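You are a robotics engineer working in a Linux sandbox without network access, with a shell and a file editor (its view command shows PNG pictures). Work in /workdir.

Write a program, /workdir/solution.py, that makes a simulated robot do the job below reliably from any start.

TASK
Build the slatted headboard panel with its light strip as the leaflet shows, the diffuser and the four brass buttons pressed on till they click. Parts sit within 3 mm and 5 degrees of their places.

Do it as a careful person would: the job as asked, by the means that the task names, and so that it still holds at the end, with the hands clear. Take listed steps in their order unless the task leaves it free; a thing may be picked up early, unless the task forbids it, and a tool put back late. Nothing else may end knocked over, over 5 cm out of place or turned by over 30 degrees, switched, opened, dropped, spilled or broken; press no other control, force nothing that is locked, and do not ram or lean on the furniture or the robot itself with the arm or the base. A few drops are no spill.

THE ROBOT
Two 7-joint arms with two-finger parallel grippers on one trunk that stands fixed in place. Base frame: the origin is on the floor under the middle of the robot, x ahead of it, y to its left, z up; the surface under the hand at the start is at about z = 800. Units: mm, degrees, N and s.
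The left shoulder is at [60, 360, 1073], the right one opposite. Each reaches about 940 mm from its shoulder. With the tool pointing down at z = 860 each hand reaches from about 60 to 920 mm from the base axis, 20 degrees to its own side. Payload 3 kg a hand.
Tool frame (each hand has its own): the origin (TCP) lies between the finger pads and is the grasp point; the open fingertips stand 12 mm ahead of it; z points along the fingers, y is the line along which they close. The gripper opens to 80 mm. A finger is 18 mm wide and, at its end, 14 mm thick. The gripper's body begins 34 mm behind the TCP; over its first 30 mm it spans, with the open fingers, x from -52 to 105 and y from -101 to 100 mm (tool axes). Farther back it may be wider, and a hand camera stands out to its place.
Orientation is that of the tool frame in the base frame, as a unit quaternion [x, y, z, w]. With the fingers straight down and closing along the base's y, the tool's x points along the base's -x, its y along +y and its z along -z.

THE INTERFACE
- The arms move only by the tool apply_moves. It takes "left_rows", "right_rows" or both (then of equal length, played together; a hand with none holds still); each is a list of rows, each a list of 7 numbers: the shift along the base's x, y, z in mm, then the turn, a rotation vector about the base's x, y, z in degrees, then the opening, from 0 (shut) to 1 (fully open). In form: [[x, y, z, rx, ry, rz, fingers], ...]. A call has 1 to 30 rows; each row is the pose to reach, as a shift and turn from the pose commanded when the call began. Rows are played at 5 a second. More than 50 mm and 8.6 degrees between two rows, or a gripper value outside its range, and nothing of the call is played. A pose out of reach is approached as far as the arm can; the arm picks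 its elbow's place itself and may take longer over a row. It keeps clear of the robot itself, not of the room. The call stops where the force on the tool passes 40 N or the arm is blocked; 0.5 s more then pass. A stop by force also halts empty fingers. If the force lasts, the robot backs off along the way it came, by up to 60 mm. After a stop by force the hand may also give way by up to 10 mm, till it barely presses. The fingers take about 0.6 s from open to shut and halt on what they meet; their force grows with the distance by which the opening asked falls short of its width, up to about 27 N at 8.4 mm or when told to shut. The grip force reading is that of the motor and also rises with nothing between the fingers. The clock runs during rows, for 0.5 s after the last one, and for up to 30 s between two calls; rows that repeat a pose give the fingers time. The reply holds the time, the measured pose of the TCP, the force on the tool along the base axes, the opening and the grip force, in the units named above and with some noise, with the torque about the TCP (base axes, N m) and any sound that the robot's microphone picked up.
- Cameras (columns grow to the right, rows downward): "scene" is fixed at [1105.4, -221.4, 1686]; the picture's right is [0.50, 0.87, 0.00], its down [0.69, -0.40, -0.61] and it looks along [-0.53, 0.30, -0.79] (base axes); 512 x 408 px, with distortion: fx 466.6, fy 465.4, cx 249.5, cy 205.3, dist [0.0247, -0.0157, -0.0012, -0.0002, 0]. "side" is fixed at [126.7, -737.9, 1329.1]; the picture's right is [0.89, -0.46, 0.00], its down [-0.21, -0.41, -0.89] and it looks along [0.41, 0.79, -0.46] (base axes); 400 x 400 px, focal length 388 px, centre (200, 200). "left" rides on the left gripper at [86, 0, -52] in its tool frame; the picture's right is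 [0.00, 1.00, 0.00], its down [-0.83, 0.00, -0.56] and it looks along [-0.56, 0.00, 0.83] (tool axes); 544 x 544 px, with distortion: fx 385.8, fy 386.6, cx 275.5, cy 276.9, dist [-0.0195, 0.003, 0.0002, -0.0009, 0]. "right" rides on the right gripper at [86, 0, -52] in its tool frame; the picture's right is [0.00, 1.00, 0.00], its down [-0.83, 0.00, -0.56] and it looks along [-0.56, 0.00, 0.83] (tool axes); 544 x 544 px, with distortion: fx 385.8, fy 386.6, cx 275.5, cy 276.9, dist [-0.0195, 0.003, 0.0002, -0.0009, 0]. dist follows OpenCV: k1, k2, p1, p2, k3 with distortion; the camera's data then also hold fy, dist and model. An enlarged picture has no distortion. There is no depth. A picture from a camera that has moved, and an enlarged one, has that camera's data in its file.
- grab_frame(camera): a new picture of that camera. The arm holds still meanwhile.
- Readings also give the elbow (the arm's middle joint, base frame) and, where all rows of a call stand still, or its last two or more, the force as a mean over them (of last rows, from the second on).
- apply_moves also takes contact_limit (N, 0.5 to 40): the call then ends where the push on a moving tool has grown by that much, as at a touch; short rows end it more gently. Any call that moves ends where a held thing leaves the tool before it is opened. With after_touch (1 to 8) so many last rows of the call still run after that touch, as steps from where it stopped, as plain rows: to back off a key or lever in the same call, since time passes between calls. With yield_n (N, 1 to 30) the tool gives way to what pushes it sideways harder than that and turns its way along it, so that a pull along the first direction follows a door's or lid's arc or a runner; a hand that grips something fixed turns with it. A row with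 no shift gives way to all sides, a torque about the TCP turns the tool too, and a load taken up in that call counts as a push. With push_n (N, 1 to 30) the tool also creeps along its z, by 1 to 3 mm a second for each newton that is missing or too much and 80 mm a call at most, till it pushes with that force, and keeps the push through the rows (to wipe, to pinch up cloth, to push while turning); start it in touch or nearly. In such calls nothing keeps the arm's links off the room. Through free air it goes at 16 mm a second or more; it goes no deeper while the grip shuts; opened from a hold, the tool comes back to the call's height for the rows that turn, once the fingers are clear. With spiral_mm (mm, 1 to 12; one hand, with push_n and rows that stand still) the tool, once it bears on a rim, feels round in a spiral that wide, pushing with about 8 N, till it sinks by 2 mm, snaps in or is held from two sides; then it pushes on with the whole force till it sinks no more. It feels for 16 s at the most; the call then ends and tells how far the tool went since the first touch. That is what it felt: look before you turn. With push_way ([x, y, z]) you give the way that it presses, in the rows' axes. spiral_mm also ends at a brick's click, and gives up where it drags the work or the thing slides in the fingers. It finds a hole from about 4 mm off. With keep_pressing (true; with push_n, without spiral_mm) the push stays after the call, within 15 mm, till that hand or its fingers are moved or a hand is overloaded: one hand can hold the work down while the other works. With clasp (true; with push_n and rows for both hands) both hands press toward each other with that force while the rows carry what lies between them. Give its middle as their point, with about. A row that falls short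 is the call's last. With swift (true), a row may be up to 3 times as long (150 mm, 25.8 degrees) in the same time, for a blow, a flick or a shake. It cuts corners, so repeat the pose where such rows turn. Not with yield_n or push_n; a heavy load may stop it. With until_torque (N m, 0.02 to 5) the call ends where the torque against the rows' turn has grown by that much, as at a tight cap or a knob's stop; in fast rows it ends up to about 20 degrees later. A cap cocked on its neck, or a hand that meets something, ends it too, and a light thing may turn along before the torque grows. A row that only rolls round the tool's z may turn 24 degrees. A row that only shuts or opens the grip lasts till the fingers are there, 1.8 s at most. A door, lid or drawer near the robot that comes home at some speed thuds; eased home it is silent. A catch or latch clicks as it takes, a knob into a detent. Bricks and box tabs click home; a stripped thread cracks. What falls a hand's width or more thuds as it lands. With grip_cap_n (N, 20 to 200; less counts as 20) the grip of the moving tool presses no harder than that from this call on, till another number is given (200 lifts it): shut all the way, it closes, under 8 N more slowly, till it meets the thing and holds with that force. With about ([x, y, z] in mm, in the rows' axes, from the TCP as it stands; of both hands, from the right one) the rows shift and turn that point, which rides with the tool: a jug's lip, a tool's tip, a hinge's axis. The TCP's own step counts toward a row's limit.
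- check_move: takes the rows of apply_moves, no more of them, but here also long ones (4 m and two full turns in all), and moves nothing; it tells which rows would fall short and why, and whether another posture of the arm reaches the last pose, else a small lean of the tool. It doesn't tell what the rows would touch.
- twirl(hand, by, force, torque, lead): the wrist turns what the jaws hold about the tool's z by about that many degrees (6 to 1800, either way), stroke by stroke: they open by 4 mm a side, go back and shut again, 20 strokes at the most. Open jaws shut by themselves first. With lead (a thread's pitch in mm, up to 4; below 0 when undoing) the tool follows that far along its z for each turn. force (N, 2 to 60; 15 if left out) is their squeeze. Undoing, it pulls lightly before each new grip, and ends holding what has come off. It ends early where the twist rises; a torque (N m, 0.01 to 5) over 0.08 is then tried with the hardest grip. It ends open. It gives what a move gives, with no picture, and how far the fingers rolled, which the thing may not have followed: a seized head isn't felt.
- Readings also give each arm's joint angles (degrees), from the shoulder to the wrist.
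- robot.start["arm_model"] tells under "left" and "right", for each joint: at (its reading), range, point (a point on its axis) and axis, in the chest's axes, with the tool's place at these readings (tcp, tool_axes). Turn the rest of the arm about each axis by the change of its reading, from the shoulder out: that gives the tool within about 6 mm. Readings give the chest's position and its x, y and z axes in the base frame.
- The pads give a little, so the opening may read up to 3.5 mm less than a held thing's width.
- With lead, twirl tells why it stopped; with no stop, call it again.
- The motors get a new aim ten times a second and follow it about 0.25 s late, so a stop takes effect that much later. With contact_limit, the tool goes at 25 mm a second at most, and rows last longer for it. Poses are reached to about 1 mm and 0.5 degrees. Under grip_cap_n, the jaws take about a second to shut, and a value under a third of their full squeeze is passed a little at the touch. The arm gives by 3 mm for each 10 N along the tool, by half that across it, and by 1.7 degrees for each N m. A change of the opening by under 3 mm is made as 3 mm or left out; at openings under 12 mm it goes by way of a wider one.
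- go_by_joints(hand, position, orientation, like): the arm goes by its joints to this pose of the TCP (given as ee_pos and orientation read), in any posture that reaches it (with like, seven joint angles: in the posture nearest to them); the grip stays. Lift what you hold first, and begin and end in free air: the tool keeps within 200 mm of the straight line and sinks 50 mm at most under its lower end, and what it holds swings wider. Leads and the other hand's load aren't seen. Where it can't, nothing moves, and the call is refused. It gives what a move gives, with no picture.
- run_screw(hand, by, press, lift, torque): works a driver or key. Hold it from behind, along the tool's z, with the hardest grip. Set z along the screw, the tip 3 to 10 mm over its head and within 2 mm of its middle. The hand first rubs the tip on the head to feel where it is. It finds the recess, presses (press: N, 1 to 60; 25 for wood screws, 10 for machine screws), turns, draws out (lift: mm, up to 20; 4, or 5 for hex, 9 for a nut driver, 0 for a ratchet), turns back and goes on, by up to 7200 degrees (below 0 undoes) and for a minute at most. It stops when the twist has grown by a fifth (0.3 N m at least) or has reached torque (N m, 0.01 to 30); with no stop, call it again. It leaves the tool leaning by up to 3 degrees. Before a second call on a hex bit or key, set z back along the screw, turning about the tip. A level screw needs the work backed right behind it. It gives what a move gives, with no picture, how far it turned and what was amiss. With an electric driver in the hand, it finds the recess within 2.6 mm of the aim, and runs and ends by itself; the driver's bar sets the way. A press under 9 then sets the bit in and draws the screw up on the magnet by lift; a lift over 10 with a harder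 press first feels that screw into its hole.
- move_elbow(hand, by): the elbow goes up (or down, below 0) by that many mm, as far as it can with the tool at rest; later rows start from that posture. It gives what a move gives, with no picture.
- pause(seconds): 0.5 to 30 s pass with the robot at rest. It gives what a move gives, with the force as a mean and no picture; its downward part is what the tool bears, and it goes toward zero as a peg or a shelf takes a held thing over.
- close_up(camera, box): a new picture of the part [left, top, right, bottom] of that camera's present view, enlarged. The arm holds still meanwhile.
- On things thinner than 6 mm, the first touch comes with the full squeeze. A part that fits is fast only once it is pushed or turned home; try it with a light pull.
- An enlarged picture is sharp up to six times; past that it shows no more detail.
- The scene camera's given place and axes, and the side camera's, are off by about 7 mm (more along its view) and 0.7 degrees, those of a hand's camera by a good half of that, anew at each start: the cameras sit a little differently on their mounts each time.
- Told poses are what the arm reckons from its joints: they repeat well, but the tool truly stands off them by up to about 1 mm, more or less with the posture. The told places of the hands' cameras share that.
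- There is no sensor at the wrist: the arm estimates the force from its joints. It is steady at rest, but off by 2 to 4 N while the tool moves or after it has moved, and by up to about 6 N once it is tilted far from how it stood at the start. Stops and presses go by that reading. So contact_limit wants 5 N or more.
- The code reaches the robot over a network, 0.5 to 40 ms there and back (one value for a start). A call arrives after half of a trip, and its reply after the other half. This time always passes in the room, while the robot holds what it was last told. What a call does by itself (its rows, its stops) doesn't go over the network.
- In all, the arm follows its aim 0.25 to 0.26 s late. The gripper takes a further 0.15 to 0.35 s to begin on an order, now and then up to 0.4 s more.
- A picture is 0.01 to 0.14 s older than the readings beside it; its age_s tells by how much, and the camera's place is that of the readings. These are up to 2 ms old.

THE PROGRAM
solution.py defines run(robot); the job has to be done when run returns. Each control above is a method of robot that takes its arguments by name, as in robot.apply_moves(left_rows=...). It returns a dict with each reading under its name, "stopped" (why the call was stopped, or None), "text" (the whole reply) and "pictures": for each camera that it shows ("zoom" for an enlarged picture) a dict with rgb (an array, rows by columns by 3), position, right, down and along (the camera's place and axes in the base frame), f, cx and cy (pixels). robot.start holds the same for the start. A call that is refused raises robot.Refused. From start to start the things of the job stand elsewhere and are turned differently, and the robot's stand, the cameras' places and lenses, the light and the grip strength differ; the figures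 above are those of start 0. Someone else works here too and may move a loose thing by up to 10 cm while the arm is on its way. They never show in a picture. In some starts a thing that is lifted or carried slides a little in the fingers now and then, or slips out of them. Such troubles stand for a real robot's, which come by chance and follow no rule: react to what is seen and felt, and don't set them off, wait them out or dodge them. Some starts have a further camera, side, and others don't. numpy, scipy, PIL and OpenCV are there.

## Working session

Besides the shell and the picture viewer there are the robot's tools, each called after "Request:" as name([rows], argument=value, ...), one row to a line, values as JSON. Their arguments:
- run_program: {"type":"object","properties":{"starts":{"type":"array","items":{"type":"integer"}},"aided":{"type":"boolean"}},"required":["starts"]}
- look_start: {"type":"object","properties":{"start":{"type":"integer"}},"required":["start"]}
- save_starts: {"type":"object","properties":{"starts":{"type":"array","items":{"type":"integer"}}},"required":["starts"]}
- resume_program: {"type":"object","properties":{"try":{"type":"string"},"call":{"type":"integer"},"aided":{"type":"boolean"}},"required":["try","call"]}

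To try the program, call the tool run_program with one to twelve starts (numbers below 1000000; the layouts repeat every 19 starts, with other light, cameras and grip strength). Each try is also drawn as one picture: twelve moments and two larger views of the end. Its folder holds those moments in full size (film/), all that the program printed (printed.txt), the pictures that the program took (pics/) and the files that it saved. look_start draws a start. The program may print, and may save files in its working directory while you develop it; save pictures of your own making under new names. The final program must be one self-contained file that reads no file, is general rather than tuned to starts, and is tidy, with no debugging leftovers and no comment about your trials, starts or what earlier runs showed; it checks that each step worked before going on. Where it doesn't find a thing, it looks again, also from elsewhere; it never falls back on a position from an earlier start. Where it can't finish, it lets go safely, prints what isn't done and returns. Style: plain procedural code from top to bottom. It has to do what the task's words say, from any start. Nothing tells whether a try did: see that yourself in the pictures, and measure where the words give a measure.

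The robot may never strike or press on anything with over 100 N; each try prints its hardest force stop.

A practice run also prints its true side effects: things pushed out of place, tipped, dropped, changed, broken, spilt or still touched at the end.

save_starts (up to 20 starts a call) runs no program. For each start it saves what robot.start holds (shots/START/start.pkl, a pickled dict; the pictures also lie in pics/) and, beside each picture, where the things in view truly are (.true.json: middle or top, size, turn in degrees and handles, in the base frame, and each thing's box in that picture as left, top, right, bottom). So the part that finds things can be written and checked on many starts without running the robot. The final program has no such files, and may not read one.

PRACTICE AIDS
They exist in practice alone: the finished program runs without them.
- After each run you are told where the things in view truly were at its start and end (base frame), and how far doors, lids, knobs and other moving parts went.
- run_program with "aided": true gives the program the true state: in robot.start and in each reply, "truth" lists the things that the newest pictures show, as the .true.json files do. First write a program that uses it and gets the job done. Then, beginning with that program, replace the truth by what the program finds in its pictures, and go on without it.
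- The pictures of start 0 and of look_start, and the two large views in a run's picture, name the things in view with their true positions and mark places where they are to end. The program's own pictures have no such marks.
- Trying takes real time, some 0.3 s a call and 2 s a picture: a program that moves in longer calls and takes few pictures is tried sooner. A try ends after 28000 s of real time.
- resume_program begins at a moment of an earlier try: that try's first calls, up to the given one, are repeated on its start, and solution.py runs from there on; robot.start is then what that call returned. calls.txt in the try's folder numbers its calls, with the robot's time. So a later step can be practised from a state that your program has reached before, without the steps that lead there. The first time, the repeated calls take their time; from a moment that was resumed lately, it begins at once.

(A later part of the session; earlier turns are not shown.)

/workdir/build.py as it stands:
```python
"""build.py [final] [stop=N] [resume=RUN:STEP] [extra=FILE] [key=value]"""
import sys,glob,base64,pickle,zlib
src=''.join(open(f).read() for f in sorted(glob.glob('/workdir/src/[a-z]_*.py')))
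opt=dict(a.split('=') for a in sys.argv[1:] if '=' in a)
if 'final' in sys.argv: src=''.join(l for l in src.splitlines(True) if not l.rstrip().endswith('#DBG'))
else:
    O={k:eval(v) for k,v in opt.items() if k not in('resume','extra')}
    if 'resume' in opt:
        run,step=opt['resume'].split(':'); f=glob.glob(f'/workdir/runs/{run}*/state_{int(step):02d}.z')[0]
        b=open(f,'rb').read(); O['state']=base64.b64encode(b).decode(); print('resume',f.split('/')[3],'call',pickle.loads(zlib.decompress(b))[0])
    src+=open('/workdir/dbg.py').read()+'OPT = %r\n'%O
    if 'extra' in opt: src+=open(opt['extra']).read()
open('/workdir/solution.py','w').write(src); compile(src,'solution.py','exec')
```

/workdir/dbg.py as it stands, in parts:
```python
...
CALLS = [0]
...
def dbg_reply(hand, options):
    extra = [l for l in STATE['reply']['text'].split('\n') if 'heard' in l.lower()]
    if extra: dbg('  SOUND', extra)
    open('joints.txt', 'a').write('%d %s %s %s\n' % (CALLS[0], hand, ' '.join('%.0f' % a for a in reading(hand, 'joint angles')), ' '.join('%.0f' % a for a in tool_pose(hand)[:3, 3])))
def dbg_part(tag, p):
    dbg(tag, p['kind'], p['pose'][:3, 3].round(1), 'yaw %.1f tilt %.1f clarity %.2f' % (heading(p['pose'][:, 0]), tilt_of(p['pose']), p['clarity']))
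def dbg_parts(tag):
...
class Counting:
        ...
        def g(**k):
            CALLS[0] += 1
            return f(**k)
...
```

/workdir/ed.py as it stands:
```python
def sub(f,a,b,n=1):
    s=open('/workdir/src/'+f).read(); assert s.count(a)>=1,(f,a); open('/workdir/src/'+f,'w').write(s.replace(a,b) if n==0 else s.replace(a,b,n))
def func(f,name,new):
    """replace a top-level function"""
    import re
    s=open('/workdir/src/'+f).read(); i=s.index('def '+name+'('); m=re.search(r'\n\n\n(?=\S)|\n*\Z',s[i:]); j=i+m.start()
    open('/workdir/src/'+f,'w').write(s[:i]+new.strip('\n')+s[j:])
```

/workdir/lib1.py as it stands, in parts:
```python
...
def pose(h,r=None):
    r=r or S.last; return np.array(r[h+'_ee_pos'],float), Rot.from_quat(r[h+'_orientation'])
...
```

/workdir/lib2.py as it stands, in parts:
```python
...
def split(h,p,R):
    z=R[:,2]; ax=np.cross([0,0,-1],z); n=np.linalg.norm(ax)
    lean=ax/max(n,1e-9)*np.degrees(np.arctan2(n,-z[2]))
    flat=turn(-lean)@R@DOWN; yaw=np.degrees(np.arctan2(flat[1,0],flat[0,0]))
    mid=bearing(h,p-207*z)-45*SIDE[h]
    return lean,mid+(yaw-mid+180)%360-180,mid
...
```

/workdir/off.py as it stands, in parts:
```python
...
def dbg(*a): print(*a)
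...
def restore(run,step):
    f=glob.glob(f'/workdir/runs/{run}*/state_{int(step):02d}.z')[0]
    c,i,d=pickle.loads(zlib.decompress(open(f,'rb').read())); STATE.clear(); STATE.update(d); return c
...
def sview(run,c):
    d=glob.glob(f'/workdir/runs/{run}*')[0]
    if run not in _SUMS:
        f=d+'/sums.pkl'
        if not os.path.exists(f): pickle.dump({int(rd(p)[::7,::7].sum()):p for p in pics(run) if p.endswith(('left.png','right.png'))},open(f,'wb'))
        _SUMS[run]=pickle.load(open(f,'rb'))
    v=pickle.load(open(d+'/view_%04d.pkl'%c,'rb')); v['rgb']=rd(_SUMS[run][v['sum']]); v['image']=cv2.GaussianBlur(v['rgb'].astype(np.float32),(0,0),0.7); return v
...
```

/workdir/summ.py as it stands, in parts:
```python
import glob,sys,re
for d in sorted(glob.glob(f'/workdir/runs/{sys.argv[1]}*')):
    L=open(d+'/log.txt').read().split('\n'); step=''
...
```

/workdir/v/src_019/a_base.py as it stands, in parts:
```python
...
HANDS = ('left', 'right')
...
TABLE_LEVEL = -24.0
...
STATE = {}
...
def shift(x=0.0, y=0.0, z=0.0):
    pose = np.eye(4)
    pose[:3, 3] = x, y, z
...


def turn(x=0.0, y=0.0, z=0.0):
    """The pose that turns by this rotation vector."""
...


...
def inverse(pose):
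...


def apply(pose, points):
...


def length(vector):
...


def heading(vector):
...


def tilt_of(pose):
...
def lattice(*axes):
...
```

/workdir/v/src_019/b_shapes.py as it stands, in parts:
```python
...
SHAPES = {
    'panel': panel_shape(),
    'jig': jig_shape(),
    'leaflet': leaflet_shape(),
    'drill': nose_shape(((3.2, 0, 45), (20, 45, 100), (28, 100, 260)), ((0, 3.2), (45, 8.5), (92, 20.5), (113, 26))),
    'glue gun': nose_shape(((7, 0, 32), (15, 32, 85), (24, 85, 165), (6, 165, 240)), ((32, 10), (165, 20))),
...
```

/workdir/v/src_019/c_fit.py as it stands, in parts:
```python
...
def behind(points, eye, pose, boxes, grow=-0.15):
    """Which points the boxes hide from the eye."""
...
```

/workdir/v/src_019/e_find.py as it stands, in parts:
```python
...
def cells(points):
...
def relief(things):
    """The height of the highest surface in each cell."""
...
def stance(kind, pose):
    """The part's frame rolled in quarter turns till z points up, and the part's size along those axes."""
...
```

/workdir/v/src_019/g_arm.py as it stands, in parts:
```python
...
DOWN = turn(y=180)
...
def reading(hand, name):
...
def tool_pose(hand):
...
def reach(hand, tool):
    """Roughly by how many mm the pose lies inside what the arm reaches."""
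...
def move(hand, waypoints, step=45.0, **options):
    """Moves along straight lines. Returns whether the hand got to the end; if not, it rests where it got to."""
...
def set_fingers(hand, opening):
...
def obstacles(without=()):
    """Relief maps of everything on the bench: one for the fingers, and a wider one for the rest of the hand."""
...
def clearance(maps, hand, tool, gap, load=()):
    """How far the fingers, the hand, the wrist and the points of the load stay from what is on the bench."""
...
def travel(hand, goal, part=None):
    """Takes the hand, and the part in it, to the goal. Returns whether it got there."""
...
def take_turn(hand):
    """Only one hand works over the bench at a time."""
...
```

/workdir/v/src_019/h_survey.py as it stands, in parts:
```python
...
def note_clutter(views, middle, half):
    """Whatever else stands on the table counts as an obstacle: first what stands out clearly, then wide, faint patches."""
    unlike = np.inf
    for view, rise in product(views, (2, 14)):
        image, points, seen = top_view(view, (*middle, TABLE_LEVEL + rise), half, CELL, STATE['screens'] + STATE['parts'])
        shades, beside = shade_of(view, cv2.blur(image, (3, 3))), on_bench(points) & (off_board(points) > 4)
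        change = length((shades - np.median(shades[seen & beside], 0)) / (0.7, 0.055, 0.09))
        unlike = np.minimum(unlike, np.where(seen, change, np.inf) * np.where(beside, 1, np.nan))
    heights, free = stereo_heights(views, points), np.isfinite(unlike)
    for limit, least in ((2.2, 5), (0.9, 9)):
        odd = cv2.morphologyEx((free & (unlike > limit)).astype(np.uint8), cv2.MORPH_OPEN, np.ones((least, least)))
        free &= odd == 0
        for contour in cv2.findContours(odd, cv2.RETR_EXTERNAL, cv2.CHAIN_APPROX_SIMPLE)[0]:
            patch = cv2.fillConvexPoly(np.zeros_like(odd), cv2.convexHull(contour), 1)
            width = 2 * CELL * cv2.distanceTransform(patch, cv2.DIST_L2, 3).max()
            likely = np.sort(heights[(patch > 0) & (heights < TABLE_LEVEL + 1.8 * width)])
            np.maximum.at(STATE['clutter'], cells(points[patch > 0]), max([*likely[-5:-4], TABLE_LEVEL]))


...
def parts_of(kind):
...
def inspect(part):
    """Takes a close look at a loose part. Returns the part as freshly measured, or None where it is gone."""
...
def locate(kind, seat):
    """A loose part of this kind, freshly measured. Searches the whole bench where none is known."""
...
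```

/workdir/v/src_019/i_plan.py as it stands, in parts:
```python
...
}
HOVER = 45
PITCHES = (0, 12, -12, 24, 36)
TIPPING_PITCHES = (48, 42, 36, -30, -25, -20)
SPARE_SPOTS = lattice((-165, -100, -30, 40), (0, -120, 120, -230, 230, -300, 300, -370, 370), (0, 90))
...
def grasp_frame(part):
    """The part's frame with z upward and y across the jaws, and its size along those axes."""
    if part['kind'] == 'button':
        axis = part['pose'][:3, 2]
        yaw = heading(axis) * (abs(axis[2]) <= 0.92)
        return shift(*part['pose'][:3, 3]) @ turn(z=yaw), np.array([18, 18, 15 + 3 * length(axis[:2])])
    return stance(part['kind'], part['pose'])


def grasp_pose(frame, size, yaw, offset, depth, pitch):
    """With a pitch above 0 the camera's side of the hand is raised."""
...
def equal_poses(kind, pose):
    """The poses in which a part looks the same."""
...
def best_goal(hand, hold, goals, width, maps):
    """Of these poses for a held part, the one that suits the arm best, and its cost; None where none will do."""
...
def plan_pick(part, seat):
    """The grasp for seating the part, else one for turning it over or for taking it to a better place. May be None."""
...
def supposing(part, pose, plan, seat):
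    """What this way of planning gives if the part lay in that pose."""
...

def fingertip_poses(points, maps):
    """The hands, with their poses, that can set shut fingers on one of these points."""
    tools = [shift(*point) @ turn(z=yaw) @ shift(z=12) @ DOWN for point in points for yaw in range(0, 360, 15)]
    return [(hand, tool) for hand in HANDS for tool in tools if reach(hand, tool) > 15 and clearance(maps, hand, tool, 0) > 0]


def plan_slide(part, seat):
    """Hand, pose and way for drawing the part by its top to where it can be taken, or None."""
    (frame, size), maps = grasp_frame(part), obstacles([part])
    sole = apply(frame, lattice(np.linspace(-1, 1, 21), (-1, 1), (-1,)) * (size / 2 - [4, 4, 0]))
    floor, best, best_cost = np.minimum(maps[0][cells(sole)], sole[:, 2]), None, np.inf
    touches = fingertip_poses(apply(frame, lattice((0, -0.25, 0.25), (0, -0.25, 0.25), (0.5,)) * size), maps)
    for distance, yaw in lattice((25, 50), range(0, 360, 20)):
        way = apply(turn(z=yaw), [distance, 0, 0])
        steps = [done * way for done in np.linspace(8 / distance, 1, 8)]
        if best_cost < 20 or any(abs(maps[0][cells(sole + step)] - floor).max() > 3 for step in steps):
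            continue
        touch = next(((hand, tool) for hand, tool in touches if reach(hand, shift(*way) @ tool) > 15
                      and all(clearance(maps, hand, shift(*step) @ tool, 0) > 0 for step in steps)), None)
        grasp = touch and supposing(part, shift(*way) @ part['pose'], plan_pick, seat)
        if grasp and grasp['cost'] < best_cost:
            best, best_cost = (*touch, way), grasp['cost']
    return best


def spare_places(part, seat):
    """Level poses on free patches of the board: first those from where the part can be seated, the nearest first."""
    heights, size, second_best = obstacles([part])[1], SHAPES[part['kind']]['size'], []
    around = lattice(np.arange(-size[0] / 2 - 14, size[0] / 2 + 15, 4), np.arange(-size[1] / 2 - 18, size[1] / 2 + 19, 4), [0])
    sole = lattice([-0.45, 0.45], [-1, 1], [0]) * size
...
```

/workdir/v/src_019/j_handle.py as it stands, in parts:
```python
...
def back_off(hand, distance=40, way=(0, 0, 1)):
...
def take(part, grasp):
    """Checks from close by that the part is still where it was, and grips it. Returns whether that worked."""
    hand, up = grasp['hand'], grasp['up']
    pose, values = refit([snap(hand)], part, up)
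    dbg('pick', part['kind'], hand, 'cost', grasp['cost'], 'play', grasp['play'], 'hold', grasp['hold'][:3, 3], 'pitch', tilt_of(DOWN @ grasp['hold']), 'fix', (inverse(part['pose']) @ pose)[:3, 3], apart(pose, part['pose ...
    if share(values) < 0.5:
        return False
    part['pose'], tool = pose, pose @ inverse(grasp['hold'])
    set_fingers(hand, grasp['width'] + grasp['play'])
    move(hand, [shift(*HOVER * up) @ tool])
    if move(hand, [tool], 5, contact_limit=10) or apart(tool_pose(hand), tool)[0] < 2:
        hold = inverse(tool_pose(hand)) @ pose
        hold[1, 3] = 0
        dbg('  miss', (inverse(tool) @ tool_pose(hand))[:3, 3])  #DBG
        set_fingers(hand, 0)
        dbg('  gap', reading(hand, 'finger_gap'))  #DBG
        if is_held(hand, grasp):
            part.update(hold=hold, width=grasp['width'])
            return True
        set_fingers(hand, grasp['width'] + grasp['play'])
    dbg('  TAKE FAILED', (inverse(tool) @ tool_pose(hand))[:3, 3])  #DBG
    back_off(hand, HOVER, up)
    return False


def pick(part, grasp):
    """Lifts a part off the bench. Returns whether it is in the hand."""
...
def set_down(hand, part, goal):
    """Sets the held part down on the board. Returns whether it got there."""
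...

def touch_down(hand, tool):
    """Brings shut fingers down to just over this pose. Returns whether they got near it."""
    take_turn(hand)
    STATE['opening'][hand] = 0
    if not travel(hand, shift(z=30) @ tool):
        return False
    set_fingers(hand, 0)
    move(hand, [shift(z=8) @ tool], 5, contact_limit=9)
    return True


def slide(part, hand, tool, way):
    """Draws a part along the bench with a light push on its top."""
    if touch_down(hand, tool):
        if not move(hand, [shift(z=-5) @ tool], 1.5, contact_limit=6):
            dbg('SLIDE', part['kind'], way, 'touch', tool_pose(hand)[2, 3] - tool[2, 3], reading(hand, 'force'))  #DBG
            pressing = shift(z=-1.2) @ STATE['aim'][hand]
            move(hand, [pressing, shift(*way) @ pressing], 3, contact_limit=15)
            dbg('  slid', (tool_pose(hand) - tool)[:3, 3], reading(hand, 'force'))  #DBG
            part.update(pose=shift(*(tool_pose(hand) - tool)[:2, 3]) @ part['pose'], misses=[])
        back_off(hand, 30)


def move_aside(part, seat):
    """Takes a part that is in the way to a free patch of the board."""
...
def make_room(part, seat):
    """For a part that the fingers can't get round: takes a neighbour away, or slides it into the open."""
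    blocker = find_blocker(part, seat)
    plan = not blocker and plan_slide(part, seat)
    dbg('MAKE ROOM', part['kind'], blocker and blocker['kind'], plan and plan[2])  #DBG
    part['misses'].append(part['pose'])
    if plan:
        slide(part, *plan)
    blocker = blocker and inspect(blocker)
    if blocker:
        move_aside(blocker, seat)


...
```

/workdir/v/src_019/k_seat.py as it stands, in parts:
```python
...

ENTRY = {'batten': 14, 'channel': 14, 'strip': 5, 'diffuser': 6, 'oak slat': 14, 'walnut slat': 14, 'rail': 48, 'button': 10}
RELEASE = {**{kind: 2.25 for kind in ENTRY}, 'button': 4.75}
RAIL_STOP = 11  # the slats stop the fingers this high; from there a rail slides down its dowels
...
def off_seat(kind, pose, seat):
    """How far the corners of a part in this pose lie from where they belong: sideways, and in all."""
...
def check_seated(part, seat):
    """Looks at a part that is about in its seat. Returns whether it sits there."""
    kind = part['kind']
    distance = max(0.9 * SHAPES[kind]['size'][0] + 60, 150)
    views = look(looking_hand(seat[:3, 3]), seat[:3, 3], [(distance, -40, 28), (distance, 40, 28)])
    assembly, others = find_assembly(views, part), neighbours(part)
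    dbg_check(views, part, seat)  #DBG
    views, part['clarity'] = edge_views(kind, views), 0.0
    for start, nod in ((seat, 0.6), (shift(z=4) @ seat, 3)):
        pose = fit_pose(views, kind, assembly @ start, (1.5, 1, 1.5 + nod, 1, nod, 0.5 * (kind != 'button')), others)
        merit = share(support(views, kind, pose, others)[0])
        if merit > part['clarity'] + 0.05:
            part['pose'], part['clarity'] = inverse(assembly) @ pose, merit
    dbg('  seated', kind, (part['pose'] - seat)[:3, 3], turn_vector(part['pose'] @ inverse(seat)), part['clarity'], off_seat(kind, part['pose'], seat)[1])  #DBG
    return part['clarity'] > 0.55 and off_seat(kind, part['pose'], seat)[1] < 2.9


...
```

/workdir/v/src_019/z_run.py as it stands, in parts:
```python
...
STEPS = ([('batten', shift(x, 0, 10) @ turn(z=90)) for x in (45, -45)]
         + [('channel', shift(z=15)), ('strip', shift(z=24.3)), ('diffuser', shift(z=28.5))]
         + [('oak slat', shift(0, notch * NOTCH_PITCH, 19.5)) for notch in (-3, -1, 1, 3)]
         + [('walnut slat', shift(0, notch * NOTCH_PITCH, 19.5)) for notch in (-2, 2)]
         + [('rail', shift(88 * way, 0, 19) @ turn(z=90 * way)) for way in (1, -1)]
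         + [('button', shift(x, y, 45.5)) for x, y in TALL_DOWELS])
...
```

```bash
cd /workdir && cat ed.py && cat > p1.py <<'E'
from ed import *
sub('z_run.py',"[('channel', shift(z=15)), ('strip', shift(z=24.3)), ('diffuser', shift(z=28.5))]","[('channel', shift(z=14.2)), ('strip', shift(z=23.8)), ('diffuser', shift(z=28.3))]")
sub('z_run.py',"NOTCH_PITCH, 19.5)) for notch in (-3","NOTCH_PITCH, 18.7)) for notch in (-3")
sub('z_run.py',"NOTCH_PITCH, 19.5)) for notch in (-2","NOTCH_PITCH, 18.7)) for notch in (-2")
sub('k_seat.py',"ENTRY = {'batten': 14, 'channel': 14, 'strip': 5, 'diffuser': 6, 'oak slat': 14, 'walnut slat': 14, 'rail': 48, 'button': 10}\nRELEASE = {**{kind: 2.25 for kind in ENTRY}, 'button': 4.75}",
"ENTRY = {'batten': 14, 'channel': 15, 'strip': 5.5, 'diffuser': 6, 'oak slat': 15, 'walnut slat': 15, 'rail': 48, 'button': 10}\nRELEASE = {**{kind: 2.6 for kind in ENTRY}, 'button': 4.75}")
sub('k_seat.py',"off_seat(kind, part['pose'], seat)[1] < 2.9","off_seat(kind, part['pose'], seat)[1] < 3.3")
sub('i_plan.py',"""    return stance(part['kind'], part['pose'])


def grasp_pose""","""    if part['kind'] == 'rail' and tilt_of(part['pose']) > 135:  # its lip is out of the fingers' way
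        return part['pose'] @ shift(y=-5) @ turn(x=180), SHAPES['rail']['size'] - [0, 10, 0]
    return stance(part['kind'], part['pose'])


def grasp_pose""")
sub('j_handle.py',"hold[1, 3] = 0\n","hold[1, 3] = grasp['hold'][1, 3]\n")
func('i_plan.py','fingertip_poses','''def fingertip_poses(points, maps, gap=0):
    """The hands, with their poses, that can set their fingertips on one of these points."""
    tools = [shift(*point) @ turn(z=yaw) @ shift(z=12) @ DOWN for point in points for yaw in range(0, 360, 15)]
    return [(hand, tool) for hand in HANDS for tool in tools if reach(hand, tool) > 15 and clearance(maps, hand, tool, gap) > 0]
''')
func('i_plan.py','plan_slide','''def plan_slide(part, seat):
    """Hand, pose, opening and way for drawing the part by its top to where it can be taken, or None.

    A bar is drawn with shut fingers, a button with its dome between them.
    """
    (frame, size), maps = grasp_frame(part), obstacles([part])
    sole = apply(frame, lattice(np.linspace(-1, 1, 21), (-1, 1), (-1,)) * (size / 2 - [4, 4, 0]))
    floor, best, best_cost = np.minimum(maps[0][cells(sole)], sole[:, 2]), None, np.inf
    gap, spots = (13, [(0, 0, 0.38)]) if part['kind'] == 'button' else (0, lattice((0, -0.25, 0.25), (0, -0.25, 0.25), [0.5]))
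    touches = fingertip_poses(apply(frame, spots * size), maps, gap)
    for distance, yaw in lattice((25, 50), range(0, 360, 20)):
        way = apply(turn(z=yaw), [distance, 0, 0])
        steps = [done * way for done in np.linspace(8 / distance, 1, 8)]
        if best_cost < 20 or any(abs(maps[0][cells(sole + step)] - floor).max() > 2.5 for step in steps):
            continue
        touch = next(((hand, tool) for hand, tool in touches
                      if (gap == 0 or abs(tool[:3, 1] @ way) > 0.95 * distance) and reach(hand, shift(*way) @ tool) > 15
                      and all(clearance(maps, hand, shift(*step) @ tool, gap) > 0 for step in steps)), None)
        grasp = touch and supposing(part, shift(*way) @ part['pose'], plan_pick, seat)
        if grasp and grasp['cost'] < best_cost:
            best, best_cost = (*touch, gap, way), grasp['cost']
    return best
''')
func('j_handle.py','touch_down','''def touch_down(hand, tool, gap=0):
    """Brings the fingertips down to just over this pose. Returns whether they got near it."""
    take_turn(hand)
    STATE['opening'][hand] = gap
    if not travel(hand, shift(z=30) @ tool):
        return False
    set_fingers(hand, gap)
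    move(hand, [shift(z=8) @ tool], 5, contact_limit=9)
    return True
''')
sub('j_handle.py',"def slide(part, hand, tool, way):","def slide(part, hand, tool, gap, way):")
sub('j_handle.py',"    if touch_down(hand, tool):\n        if not move(hand, [shift(z=-5)","    if touch_down(hand, tool, gap):\n        if not move(hand, [shift(z=-5)")
sub('j_handle.py',"plan and plan[2])","plan and plan[3])")
sub('../dbg.py',"    if extra: dbg('  SOUND', extra)\n","    if extra: dbg('  SOUND', extra)\n    if STATE['reply']['stopped']: open('stops.txt', 'a').write('%d %s %s\\n' % (CALLS[0], options, STATE['reply']['stopped']))\n")
E
python p1.py && cat > t24.py <<'E'
from off import *
for run,step,kind,near in (('019_start94',14,'button',(153,-367)),('019_start91',16,'button',(-135,-487)),('019_start93',10,'walnut slat',(196,279))):
    restore(run,step)
    part=min(parts_of(kind),key=lambda p:length(p['pose'][:2,3]-near)); seat=STEPS[step][1]
    t=time.time(); g=plan_pick(part,seat); 
    print(run,part['pose'][:3,3],g and (g['hand'],round(g['cost']),g['play'],g['hold'][:3,3],round(tilt_of(DOWN@g['hold']))),round(time.time()-t,1))
    t=time.time(); p=plan_slide(part,seat); print('   slide',p and (p[0],p[1][:3,3],round(heading(p[1][:,0])),p[2:]),round(time.time()-t,1))
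E
OMP_NUM_THREADS=1 python t24.py
```

```text
def sub(f,a,b,n=1):
    s=open('/workdir/src/'+f).read(); assert s.count(a)>=1,(f,a); open('/workdir/src/'+f,'w').write(s.replace(a,b) if n==0 else s.replace(a,b,n))
def func(f,name,new):
    """replace a top-level function"""
    import re
    s=open('/workdir/src/'+f).read(); i=s.index('def '+name+'('); m=re.search(r'\n\n\n(?=\S)|\n*\Z',s[i:]); j=i+m.start()
    open('/workdir/src/'+f,'w').write(s[:i]+new.strip('\n')+s[j:])
019_start94 [ 156.4  -369.03  -15.94] None 0.1
   slide None 0.5
019_start91 [-136.41 -488.16  -16.66] None 0.1
   slide None 1.3
019_start93 [196.53 278.64 -10.12] None 0.4
   slide ('left', array([196.51, 278.65,  15.38]), 75, (0, array([ 12.5 , -21.65,   0.  ]))) 2.9
```

```bash
cd /workdir && cat > t25.py <<'E'
from off import *
ims=[]
for run,step,kind,near in (('019_start94',14,'button',(153,-367)),('019_start91',16,'button',(-135,-487)),('019_start93',10,'walnut slat',(196,279))):
    restore(run,step)
    part=min(parts_of(kind),key=lambda p:length(p['pose'][:2,3]-near)); seat=STEPS[step][1]
    maps=obstacles([part]); (frame,size)=grasp_frame(part)
    print(run,STATE['screens'][0]['pose'][:3,3],heading(STATE['screens'][0]['pose'][:,0]))
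    if kind=='button':
      for gap,h in ((0,.5),(13,.5),(13,.38)):
        t=fingertip_poses(apply(frame,np.array([(0,0,h)])*size),maps,gap); print(gap,h,[(a[0],round(heading(b[:,0]))) for a,b in t])
    r,c=cells(part['pose'][:3,3]); H=relief(STATE['fixed']+STATE['screens'][:1]+STATE['parts']); H=np.maximum(H,STATE['clutter'])
    w=H[r-60:r+60,c-60:c+60][::-1,::-1]
    ims.append(cv2.resize(cv2.applyColorMap(np.clip((w+24)*7,0,255).astype(np.uint8),cv2.COLORMAP_TURBO),None,fx=4,fy=4,interpolation=0))
a=np.hstack(ims)
b=np.hstack([cv2.resize(sview(r,c)['rgb'][...,::-1],(480,480)) for r,c in (('019_start94',457),('019_start91',455),('019_start93',302))])
cv2.imwrite('v/a.png',np.vstack([a,b]))
E
OMP_NUM_THREADS=1 python t25.py
```

```text
019_start94 [174.45  45.51 -24.  ] -2.294259259567323
0 0.5 [('r', 180), ('r', -165), ('r', -120), ('r', -105), ('r', -90), ('r', -75), ('r', 0), ('r', 15), ('r', 75), ('r', 90), ('r', 105)]
13 0.5 [('r', -105), ('r', -90), ('r', -75), ('r', 75), ('r', 90), ('r', 105)]
13 0.38 [('r', -105), ('r', -90), ('r', -75), ('r', 75), ('r', 90), ('r', 105)]
019_start91 [175.75  -4.4  -24.  ] 0.04500920805436954
0 0.5 [('r', 180), ('r', -165), ('r', -150), ('r', -135), ('r', -120), ('r', -105), ('r', -90), ('r', -75), ('r', -60), ('r', -45), ('r', -30), ('r', -15), ('r', 0), ('r', 60), ('r', 75), ('r', 90), ('r', 105), ('r', 120), ('r', 135), ('r', 150), ('r', 165)]
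13 0.5 [('r', 180), ('r', -165), ('r', -150), ('r', -135), ('r', -120), ('r', -105), ('r', -90), ('r', -75), ('r', -60), ('r', -45), ('r', -30), ('r', -15), ('r', 0), ('r', 60), ('r', 75), ('r', 90), ('r', 105), ('r', 120), ('r', 135), ('r', 150), ('r', 165)]
13 0.38 [('r', 180), ('r', -165), ('r', -150), ('r', -135), ('r', -120), ('r', -105), ('r', -90), ('r', -75), ('r', -60), ('r', -45), ('r', -30), ('r', -15), ('r', 0), ('r', 60), ('r', 75), ('r', 90), ('r', 105), ('r', 120), ('r', 135), ('r', 150), ('r', 165)]
019_start93 [148.96 -15.19 -24.  ] -1.3548928929488273
```

View /workdir/v/a.png

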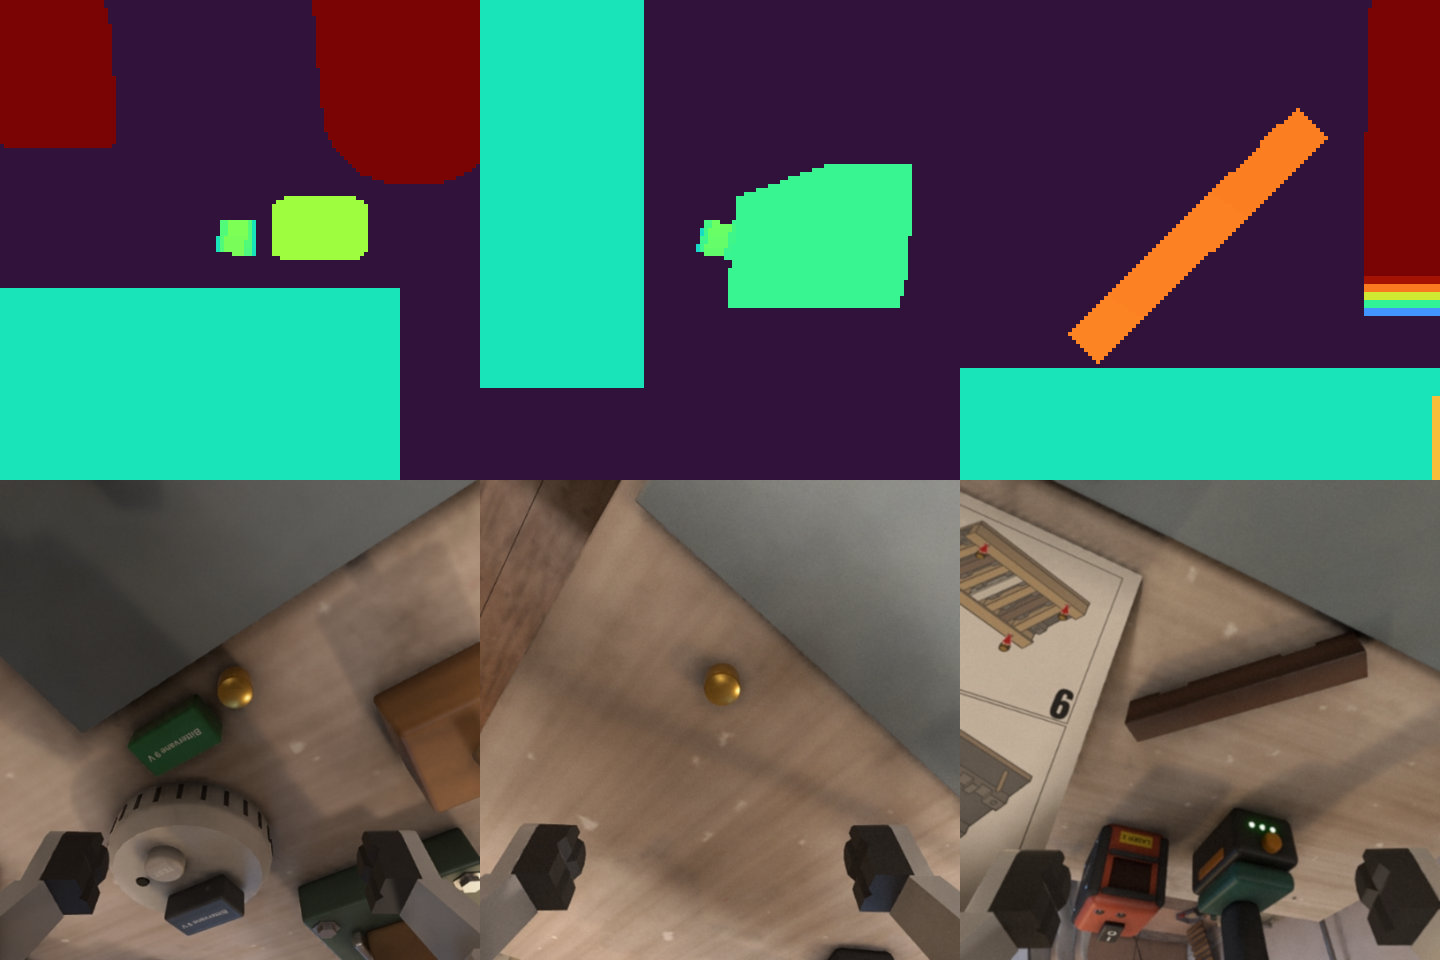

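```bash
cd /workdir && cat > t26.py <<'E'
from off import *
import sys
ims=[]
for d in sorted(glob.glob(f'runs/{sys.argv[1]}*')):
    run=d.split('/')[-1]; restore(run,0)
    H=np.maximum(relief(STATE['fixed']+STATE['screens'][:1]),STATE['clutter'])
    r0,c0=cells(np.array([-240,-640.]));r1,c1=cells(np.array([340,640.]))
    w=H[r0:r1,c0:c1][::-1,::-1]
    im=cv2.applyColorMap(np.clip((w+24)*3.5,0,255).astype(np.uint8),cv2.COLORMAP_TURBO); cv2.putText(im,run[-7:],(250,270),0,.6,(255,255,255),1); ims.append(cv2.resize(im,None,fx=.75,fy=.75,interpolation=0))
while len(ims)%3: ims.append(ims[0]*0)
cv2.imwrite('v/a.png',np.vstack([np.hstack(ims[i:i+3]) for i in range(0,len(ims),3)]))
E
OMP_NUM_THREADS=1 python t26.py 019; ls t1[6-9].py t20.py; head -30 t20.py
```

```text
t16.py
t17.py
t18.py
t19.py
t20.py
from off import *
ims=[]
for run in ['016_start%d'%s for s in (58,65,71,62)]:
    restore(run,0); N=vnums(run); n=[k for k in N if 35<k<50]; views=[sview(run,k) for k in n[2:4]]
    middle,half=np.add(ZONES[1],(80,0)),260; U=[]
    for view, rise in product(views, (2, 14)):
        image, points, seen = top_view(view, (*middle, TABLE_LEVEL + rise), half, CELL, STATE['screens'] + STATE['parts'])
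        shades, beside = shade_of(view, cv2.blur(image, (3, 3))), on_bench(points) & (off_board(points) > 4)
        U.append(np.where(seen,length((shades - np.median(shades[seen & beside], 0)) / (0.7, 0.055, 0.09)),9))
    u=np.min(U,0)*beside
    f=lambda im: cv2.resize(im[140:245,30:135][::-1,::-1],None,fx=3,fy=3,interpolation=0)
    ims.append(f(cv2.applyColorMap(np.clip(u*100,0,255).astype(np.uint8),cv2.COLORMAP_JET)[:,:,::-1]))
    ims.append(f(np.clip(image,0,255).astype(np.uint8)))
sheet(ims,4,'v/a.png')
```

View /workdir/v/a.png

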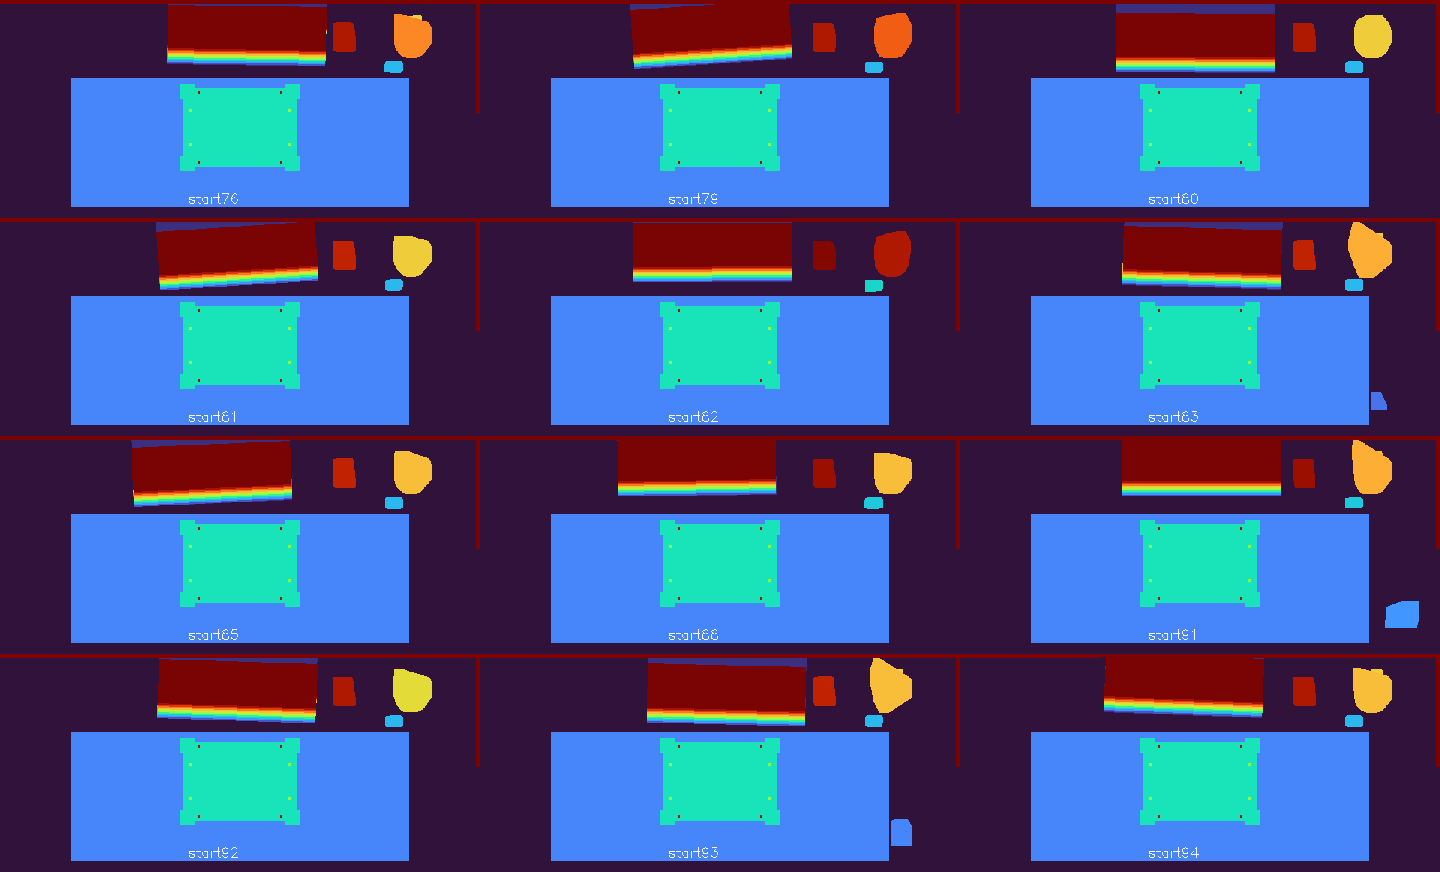

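```bash
cd /workdir && cat > p2.py <<'E'
from ed import *
sub('h_survey.py','''    for limit, least in ((2.2, 5), (0.9, 9)):''','''    for limit, least, lowest in ((2.2, 5, TABLE_LEVEL), (0.9, 9, TABLE_LEVEL + 24)):''')
sub('h_survey.py','''likely = np.sort(heights[(patch > 0) & (heights < TABLE_LEVEL + 1.8 * width)])''','''likely = np.sort(heights[(patch > 0) & (heights > lowest) & (heights < TABLE_LEVEL + 1.8 * width)])''')
sub('h_survey.py','''first what stands out clearly, then wide, faint patches.''','''what stands out clearly, and what is faint but big.''')
func('i_plan.py','plan_slide','''def slide_options(part, maps):
    """Ways of shifting a part along the bench: the fingertips' poses, their opening, the direction and a cost.

    A button goes with its dome between the fingers. A bar is pushed from behind, or else drawn by its top.
    """
    frame, size = grasp_frame(part)
    directions = [turn(z=yaw)[:3, 0] for yaw in range(0, 360, 15)]
    if part['kind'] == 'button':
        touches = fingertip_poses(apply(frame, [(0, 0, size[2] / 2 - 2)]), maps, 13)
        return [([touch for touch in touches if abs(touch[1][:3, 1] @ way) > 0.95], 13, way, 0) for way in directions]
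    options = []
    for way in np.array([(0, 1, 0), (0, -1, 0), (1, 0, 0), (-1, 0, 0)]):
        point = apply(frame, [0, 0, max(size[2] / 2 - 9, 3 - size[2] / 2)] - way * (size / 2 + 18))
        options.append((fingertip_poses([point], maps), 0, frame[:3, :3] @ way * [1, 1, 0], 0))
    touches = fingertip_poses(apply(frame, lattice((0, -0.25, 0.25), (0, -0.25, 0.25), [0.5]) * size), maps)
    return options + [(touches, 0, way, 25) for way in directions]


def plan_slide(part, seat):
    """Hand, pose, opening and way for shifting the part to where it can be taken, or None."""
    (frame, size), maps = grasp_frame(part), obstacles([part])
    sole = apply(frame, lattice(np.linspace(-1, 1, 21), (-1, 1), (-1,)) * (size / 2 - [4, 4, 0]))
    floor, best, best_cost = np.minimum(maps[0][cells(sole)], sole[:, 2]), None, np.inf
    for distance, (touches, gap, direction, cost) in product((25, 50), slide_options(part, maps)):
        way, steps = distance * direction, np.linspace(8, distance, 8)[:, None] * direction
        if best_cost < cost + 20 or any(abs(maps[0][cells(sole + step)] - floor).max() > 3 for step in steps):
            continue
        touch = next(((hand, tool) for hand, tool in touches if reach(hand, shift(*way) @ tool) > 15
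                      and all(clearance(maps, hand, shift(*step) @ tool, gap) > 0 for step in steps)), None)
        grasp = touch and supposing(part, shift(*way) @ part['pose'], plan_pick, seat)
        if grasp and grasp['cost'] + cost < best_cost:
            best, best_cost = (*touch, gap, way), grasp['cost'] + cost
    return best
''')
func('j_handle.py','slide','''def slide(part, hand, tool, gap, way):
    """Shifts a part along the bench, with the fingertips behind it or with a light push on its top."""
    if not touch_down(hand, tool, gap):
        return
    if (abs(apply(inverse(part['pose']), tool[:3, 3] - [0, 0, 20])) < SHAPES[part['kind']]['size'] / 2 + 5).all():
        move(hand, [shift(z=-4) @ tool], 1.5, contact_limit=6)
        start = shift(z=-1) @ STATE['aim'][hand]
    else:
        start, way = tool, way * (1 + 6 / length(way))
    dbg('SLIDE', part['kind'], way, 'touch', tool_pose(hand)[2, 3] - tool[2, 3], reading(hand, 'force'))  #DBG
    move(hand, [start, shift(*way) @ start], 3, contact_limit=15)
    dbg('  slid', (tool_pose(hand) - tool)[:3, 3], reading(hand, 'force'))  #DBG
    part.update(pose=shift(*(tool_pose(hand) - tool)[:2, 3]) @ part['pose'], misses=[])
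    back_off(hand, 30)
''')
E
python p2.py; cat > t24.py <<'E'
from off import *
for run,step,kind,near,true in (('019_start94',14,'button',(153,-367),(153.7,-367.7,-15.7)),('019_start91',16,'button',(-135,-487),None),('019_start93',10,'walnut slat',(196,279),None)):
    restore(run,step)
    part=min(parts_of(kind),key=lambda p:length(p['pose'][:2,3]-near)); seat=STEPS[step][1]
    if true: part['pose']=shift(*true)
    t=time.time(); g=plan_pick(part,seat); 
    print(run,part['pose'][:3,3],g and (g['hand'],round(g['cost']),g['play'],g['hold'][:3,3],round(tilt_of(DOWN@g['hold']))),round(time.time()-t,1))
    print([(len(o[0]),round(heading(o[2]))) for o in slide_options(part,obstacles([part]))])
    t=time.time(); p=plan_slide(part,seat); print('   slide',p and (p[0],p[1][:3,3],round(heading(p[1][:,0])),p[2:]),round(time.time()-t,1))
E
OMP_NUM_THREADS=1 python t24.py
```

```text
019_start94 [ 153.7 -367.7  -15.7] None 1.9
[(5, 0), (4, 15), (2, 30), (0, 45), (0, 60), (0, 75), (0, 90), (0, 105), (0, 120), (0, 135), (1, 150), (3, 165), (5, 180), (4, -165), (2, -150), (0, -135), (0, -120), (0, -105), (0, -90), (0, -75), (0, -60), (0, -45), (1, -30), (3, -15)]
   slide ('right', array([ 153.7, -367.7,    1.8]), -105, (13, array([25.,  0.,  0.]))) 1.0
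019_start91 [-136.41 -488.16  -16.66] None 0.1
[(6, 0), (6, 15), (6, 30), (6, 45), (6, 60), (6, 75), (5, 90), (4, 105), (3, 120), (4, 135), (5, 150), (6, 165), (6, 180), (6, -165), (6, -150), (6, -135), (6, -120), (6, -105), (5, -90), (4, -75), (3, -60), (4, -45), (5, -30), (6, -15)]
   slide None 2.0
019_start93 [196.53 278.64 -10.12] None 0.5
[(0, -135), (9, 45), (0, 135), (4, -45), (85, 0), (85, 15), (85, 30), (85, 45), (85, 60), (85, 75), (85, 90), (85, 105), (85, 120), (85, 135), (85, 150), (85, 165), (85, 180), (85, -165), (85, -150), (85, -135), (85, -120), (85, -105), (85, -90), (85, -75), (85, -60), (85, -45), (85, -30), (85, -15)]
   slide ('left', array([196.51, 278.65,  15.38]), 90, (0, array([  6.47, -24.15,   0.  ]))) 4.5
```

```bash
cd /workdir && cat > p3.py <<'E'
from ed import *
sub('i_plan.py',"the fingertips' poses, their opening, the direction and a cost.","the fingertips' poses, the direction, and whether it is drawn.")
sub('i_plan.py',"> 0.95], 13, way, 0) for way in directions]","> 0.95], way, True) for way in directions]")
sub('i_plan.py',"maps, 13)\n","maps, DOME_GAP)\n")
sub('i_plan.py',"options.append((fingertip_poses([point], maps), 0, frame[:3, :3] @ way * [1, 1, 0], 0))","options.append((fingertip_poses([point], maps), frame[:3, :3] @ way * [1, 1, 0], False))")
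sub('i_plan.py',"[(touches, 0, way, 25) for way in directions]","[(touches, way, True) for way in directions]")
sub('i_plan.py',"HOVER = 45\n","HOVER = 45\nDOME_GAP = 13\n")
func('i_plan.py','plan_slide','''def plan_slide(part, seat):
    """Hand, pose, opening, way and manner for shifting the part to where it can be taken, or None."""
    (frame, size), maps, gap = grasp_frame(part), obstacles([part]), DOME_GAP * (part['kind'] == 'button')
    sole = apply(frame, lattice(np.linspace(-1, 1, 21), (-1, 1), (-1,)) * (size / 2 - [4, 4, 0]))
    floor, best, best_cost = np.minimum(maps[0][cells(sole)], sole[:, 2]), None, np.inf
    for (touches, direction, drawn), distance in product(slide_options(part, maps), (25, 50)):
        way, steps = distance * direction, np.linspace(8, distance, 8)[:, None] * direction
        if best_cost < 20 + 25 * drawn or any(abs(maps[0][cells(sole + step)] - floor).max() > 2.5 for step in steps):
            continue
        touch = next(((hand, tool) for hand, tool in touches if reach(hand, shift(*way) @ tool) > 15
                      and all(clearance(maps, hand, shift(*step) @ tool, gap) > 0 for step in steps)), None)
        grasp = touch and supposing(part, shift(*way) @ part['pose'], plan_pick, seat)
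        if grasp and grasp['cost'] + 25 * drawn < best_cost:
            best, best_cost = (*touch, gap, way, drawn), grasp['cost'] + 25 * drawn
    return best
''')
func('j_handle.py','slide','''def slide(part, hand, tool, gap, way, drawn):
    """Shifts a part along the bench: drawn with a light push on its top, or pushed from behind."""
    if not touch_down(hand, tool, gap):
        return
    if move(hand, [shift(z=-4 * drawn) @ tool], 1.5, contact_limit=6) or drawn:
        start = shift(z=-1 * drawn) @ STATE['aim'][hand]
        dbg('SLIDE', part['kind'], way, drawn, 'touch', tool_pose(hand)[2, 3] - tool[2, 3], reading(hand, 'force'))  #DBG
        move(hand, [start, shift(*way * (1 if drawn else 1.2)) @ start], 3, contact_limit=15)
        dbg('  slid', (tool_pose(hand) - tool)[:3, 3], reading(hand, 'force'))  #DBG
        part.update(pose=shift(*(tool_pose(hand) - tool)[:2, 3]) @ part['pose'], misses=[])
    back_off(hand, 30)
''')
E
python p3.py; sed -i 's/heading(o\[2\])/heading(o[1])/' t24.py; OMP_NUM_THREADS=1 python t24.py | grep -v "^\["; cat > t27.py <<'E'
from off import *
restore('019_start93',10); part=min(parts_of('walnut slat'),key=lambda p:length(p['pose'][:2,3]-(196,279))); seat=STEPS[10][1]
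print(STATE['screens'][1]['pose'][:3,3])
for dx in (50,35,20,5,-10):
    print(dx,[ (lambda g: g and round(g['cost']))(supposing(part,shift(dx,dy)@part['pose'],plan_pick,seat)) for dy in (50,35,20,5,-10,-25)])
E
OMP_NUM_THREADS=1 python t27.py
```

```text
019_start94 [ 153.7 -367.7  -15.7] None 1.7
   slide ('right', array([ 153.7, -367.7,    1.8]), -105, (13, array([25.,  0.,  0.]), True)) 0.9
019_start91 [-136.41 -488.16  -16.66] None 0.1
   slide None 1.9
019_start93 [196.53 278.64 -10.12] None 0.4
   slide ('left', array([196.51, 278.65,  15.38]), 90, (0, array([  6.47, -24.15,   0.  ]), True)) 5.2
[187.07 380.28 182.92]
50 [None, None, None, None, None, None]
35 [None, None, None, None, None, None]
20 [None, None, None, None, None, 28]
5 [26, 26, 26, None, None, 11]
-10 [22, 22, 22, 30, 17, 11]
```

```bash
cd /workdir && cat > x_drag.py <<'E'

def install(kind, seat):
    for kind in ('diffuser','oak slat'):
        part = locate(kind, shift(-30, 0, 0))
        if pick(part, plan_pick(part, STEPS[5][1])):
            hand = STATE['hand']
            goal = best_goal(hand, part['hold'], equal_poses(kind, shift(0, 0, SHAPES[kind]['size'][2] / 2) @ turn(z=90)), 30, obstacles([part]))[0]
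            set_down(hand, part, goal)
        part = inspect(part)
        for name, yaw, gap, att, off, deep in (('plain0', 0, 0, turn(), 0, 1), ('plain90', 90, 0, turn(), 0, 1), ('gap14', 0, 14, turn(), 0, 1), ('deep', 0, 0, turn(), 0, 4),
                                   ('roll', 0, 40, turn(x=20), 20, 1), ('pitch', 0, 0, turn(y=20), 0, 1), ('rollshut', 0, 0, turn(x=20), 0, 1)):
            for way in (np.array([0, 20., 0]), np.array([0, -20., 0])):
                top = apply(part['pose'], [0, 0, SHAPES[kind]['size'][2] / 2])
                R = turn(z=yaw) @ att @ DOWN
                pts = apply(R, lattice((-9, 9), (-gap / 2 - 14, -gap / 2, gap / 2, gap / 2 + 14), [12]))
                low = pts[pts[:, 2] < pts[:, 2].min() + 0.1].mean(0)
                if name == 'roll': low = pts[abs(abs(apply(inverse(R), pts)[:, 1]) - 20) < .1]; low = low[low[:, 2] > low[:, 2].max() - 0.1].mean(0)
                if name == 'roll':
                    low = apply(R, [0, 20, 12]) if apply(R, [0, 20, 12])[2] < apply(R, [0, -20, 12])[2] else apply(R, [0, -20, 12])
                    continue
                tool = shift(*(top - low)) @ R
                hand = STATE['hand']; touch_down(hand, tool, gap)
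                move(hand, [shift(z=-4) @ tool], 1.5, contact_limit=6)
                start = shift(z=-deep) @ STATE['aim'][hand]
                move(hand, [start, shift(*way) @ start], 3, contact_limit=25)
                f, went = reading(hand, 'force'), (tool_pose(hand) - tool)[:3, 3]
                back_off(hand, 30)
                before = part['pose']; part['pose'] = shift(*way / 2) @ before
                part = inspect(part)
                dbg('DRAG', kind, name, way, 'went', went, 'moved', (part['pose'] - before)[:2, 3], f)
        move_aside(part, STEPS[5][1])
    return False
E
python build.py resume=019_start93:0 extra=x_drag.py
```

```text
resume 019_start93 call 47
```

Request:
resume_program(try="019_start93", call=47)

```text
start 93: the program crashed; ended at 310 s after 106 calls; force stops 0; side effects: none; picture: runs/020_start93/film.png
truly, at the start (base frame, mm): notched batten middle [502.0, -220.0, 822.0], turned 0.0 degrees; oak capping rail middle [502.0, -330.0, 831.0], turned 0.0 degrees; notched batten middle [502.0, -273.0, 822.0], turned 0.0 degrees; oak capping rail middle [502.0, -392.0, 831.0], turned 0.0 degrees; walnut slat middle [372.0, 255.0, 825.0], turned 0.0 degrees; oak slat middle [423.0, 255.0, 825.0], turned 0.0 degrees; oak slat middle [474.0, 255.0, 825.0], turned 0.0 degrees; oak slat middle [525.0, 255.0, 825.0], turned 0.0 degrees; walnut slat middle [726.0, 259.0, 814.0], turned 45.0 degrees; oak slat middle [615.0, 275.0, 825.0], turned -7.0 degrees; aluminium light channel middle [474.0, 408.0, 821.0], turned -104.0 degrees; light strip middle [372.0, 68.0, 817.0], turned 0.0 degrees; opal diffuser middle [372.0, -108.0, 816.0], turned 0.0 degrees; brass cover button middle [601.0, -497.0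, 807.0], turned 49.0 degrees; brass cover button middle [548.0, -493.0, 807.0], turned -114.0 degrees; brass cover button middle [389.0, -489.0, 807.0], turned 143.0 degrees
truly, at the end (base frame, mm): notched batten middle [502.0, -220.0, 822.0], turned 0.0 degrees; oak capping rail middle [502.0, -330.0, 831.0], turned 0.0 degrees; notched batten middle [502.0, -273.0, 822.0], turned 0.0 degrees; oak capping rail middle [502.0, -392.0, 831.0], turned 0.0 degrees; walnut slat middle [372.0, 255.0, 825.0], turned 0.0 degrees; oak slat middle [423.0, 255.0, 825.0], turned 0.0 degrees; oak slat middle [474.0, 255.0, 825.0], turned 0.0 degrees; oak slat middle [525.0, 255.0, 825.0], turned 0.0 degrees; walnut slat middle [726.0, 259.0, 814.0], turned 45.0 degrees; oak slat middle [615.0, 275.0, 825.0], turned -7.0 degrees; aluminium light channel middle [474.0, 408.0, 821.0], turned -104.0 degrees; light strip middle [372.0, 68.0, 817.0], turned 0.0 degrees; opal diffuser middle [538.0, -30.0, 828.0], turned 0.0 degrees; brass cover button middle [601.0, -497.0, 807.0], turned 49.0 degrees; brass cover button middle [548.0, -493.0, 807.0], turned -114.0 degrees; brass cover button middle [389.0, -489.0, 807.0], turned 143.0 degrees
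Traceback (most recent call last):
  File "solution.py", line 1997, in run
    if not install(*left_to_do[0]):
           ~~~~~~~^^^^^^^^^^^^^^^^
  File "solution.py", line 2098, in install
    dbg('DRAG', kind, name, way, 'went', went, 'moved', (part['pose'] - before)[:2, 3], f)
                                                         ~~~~^^^^^^^^
TypeError: 'NoneType' object is not subscriptable
```

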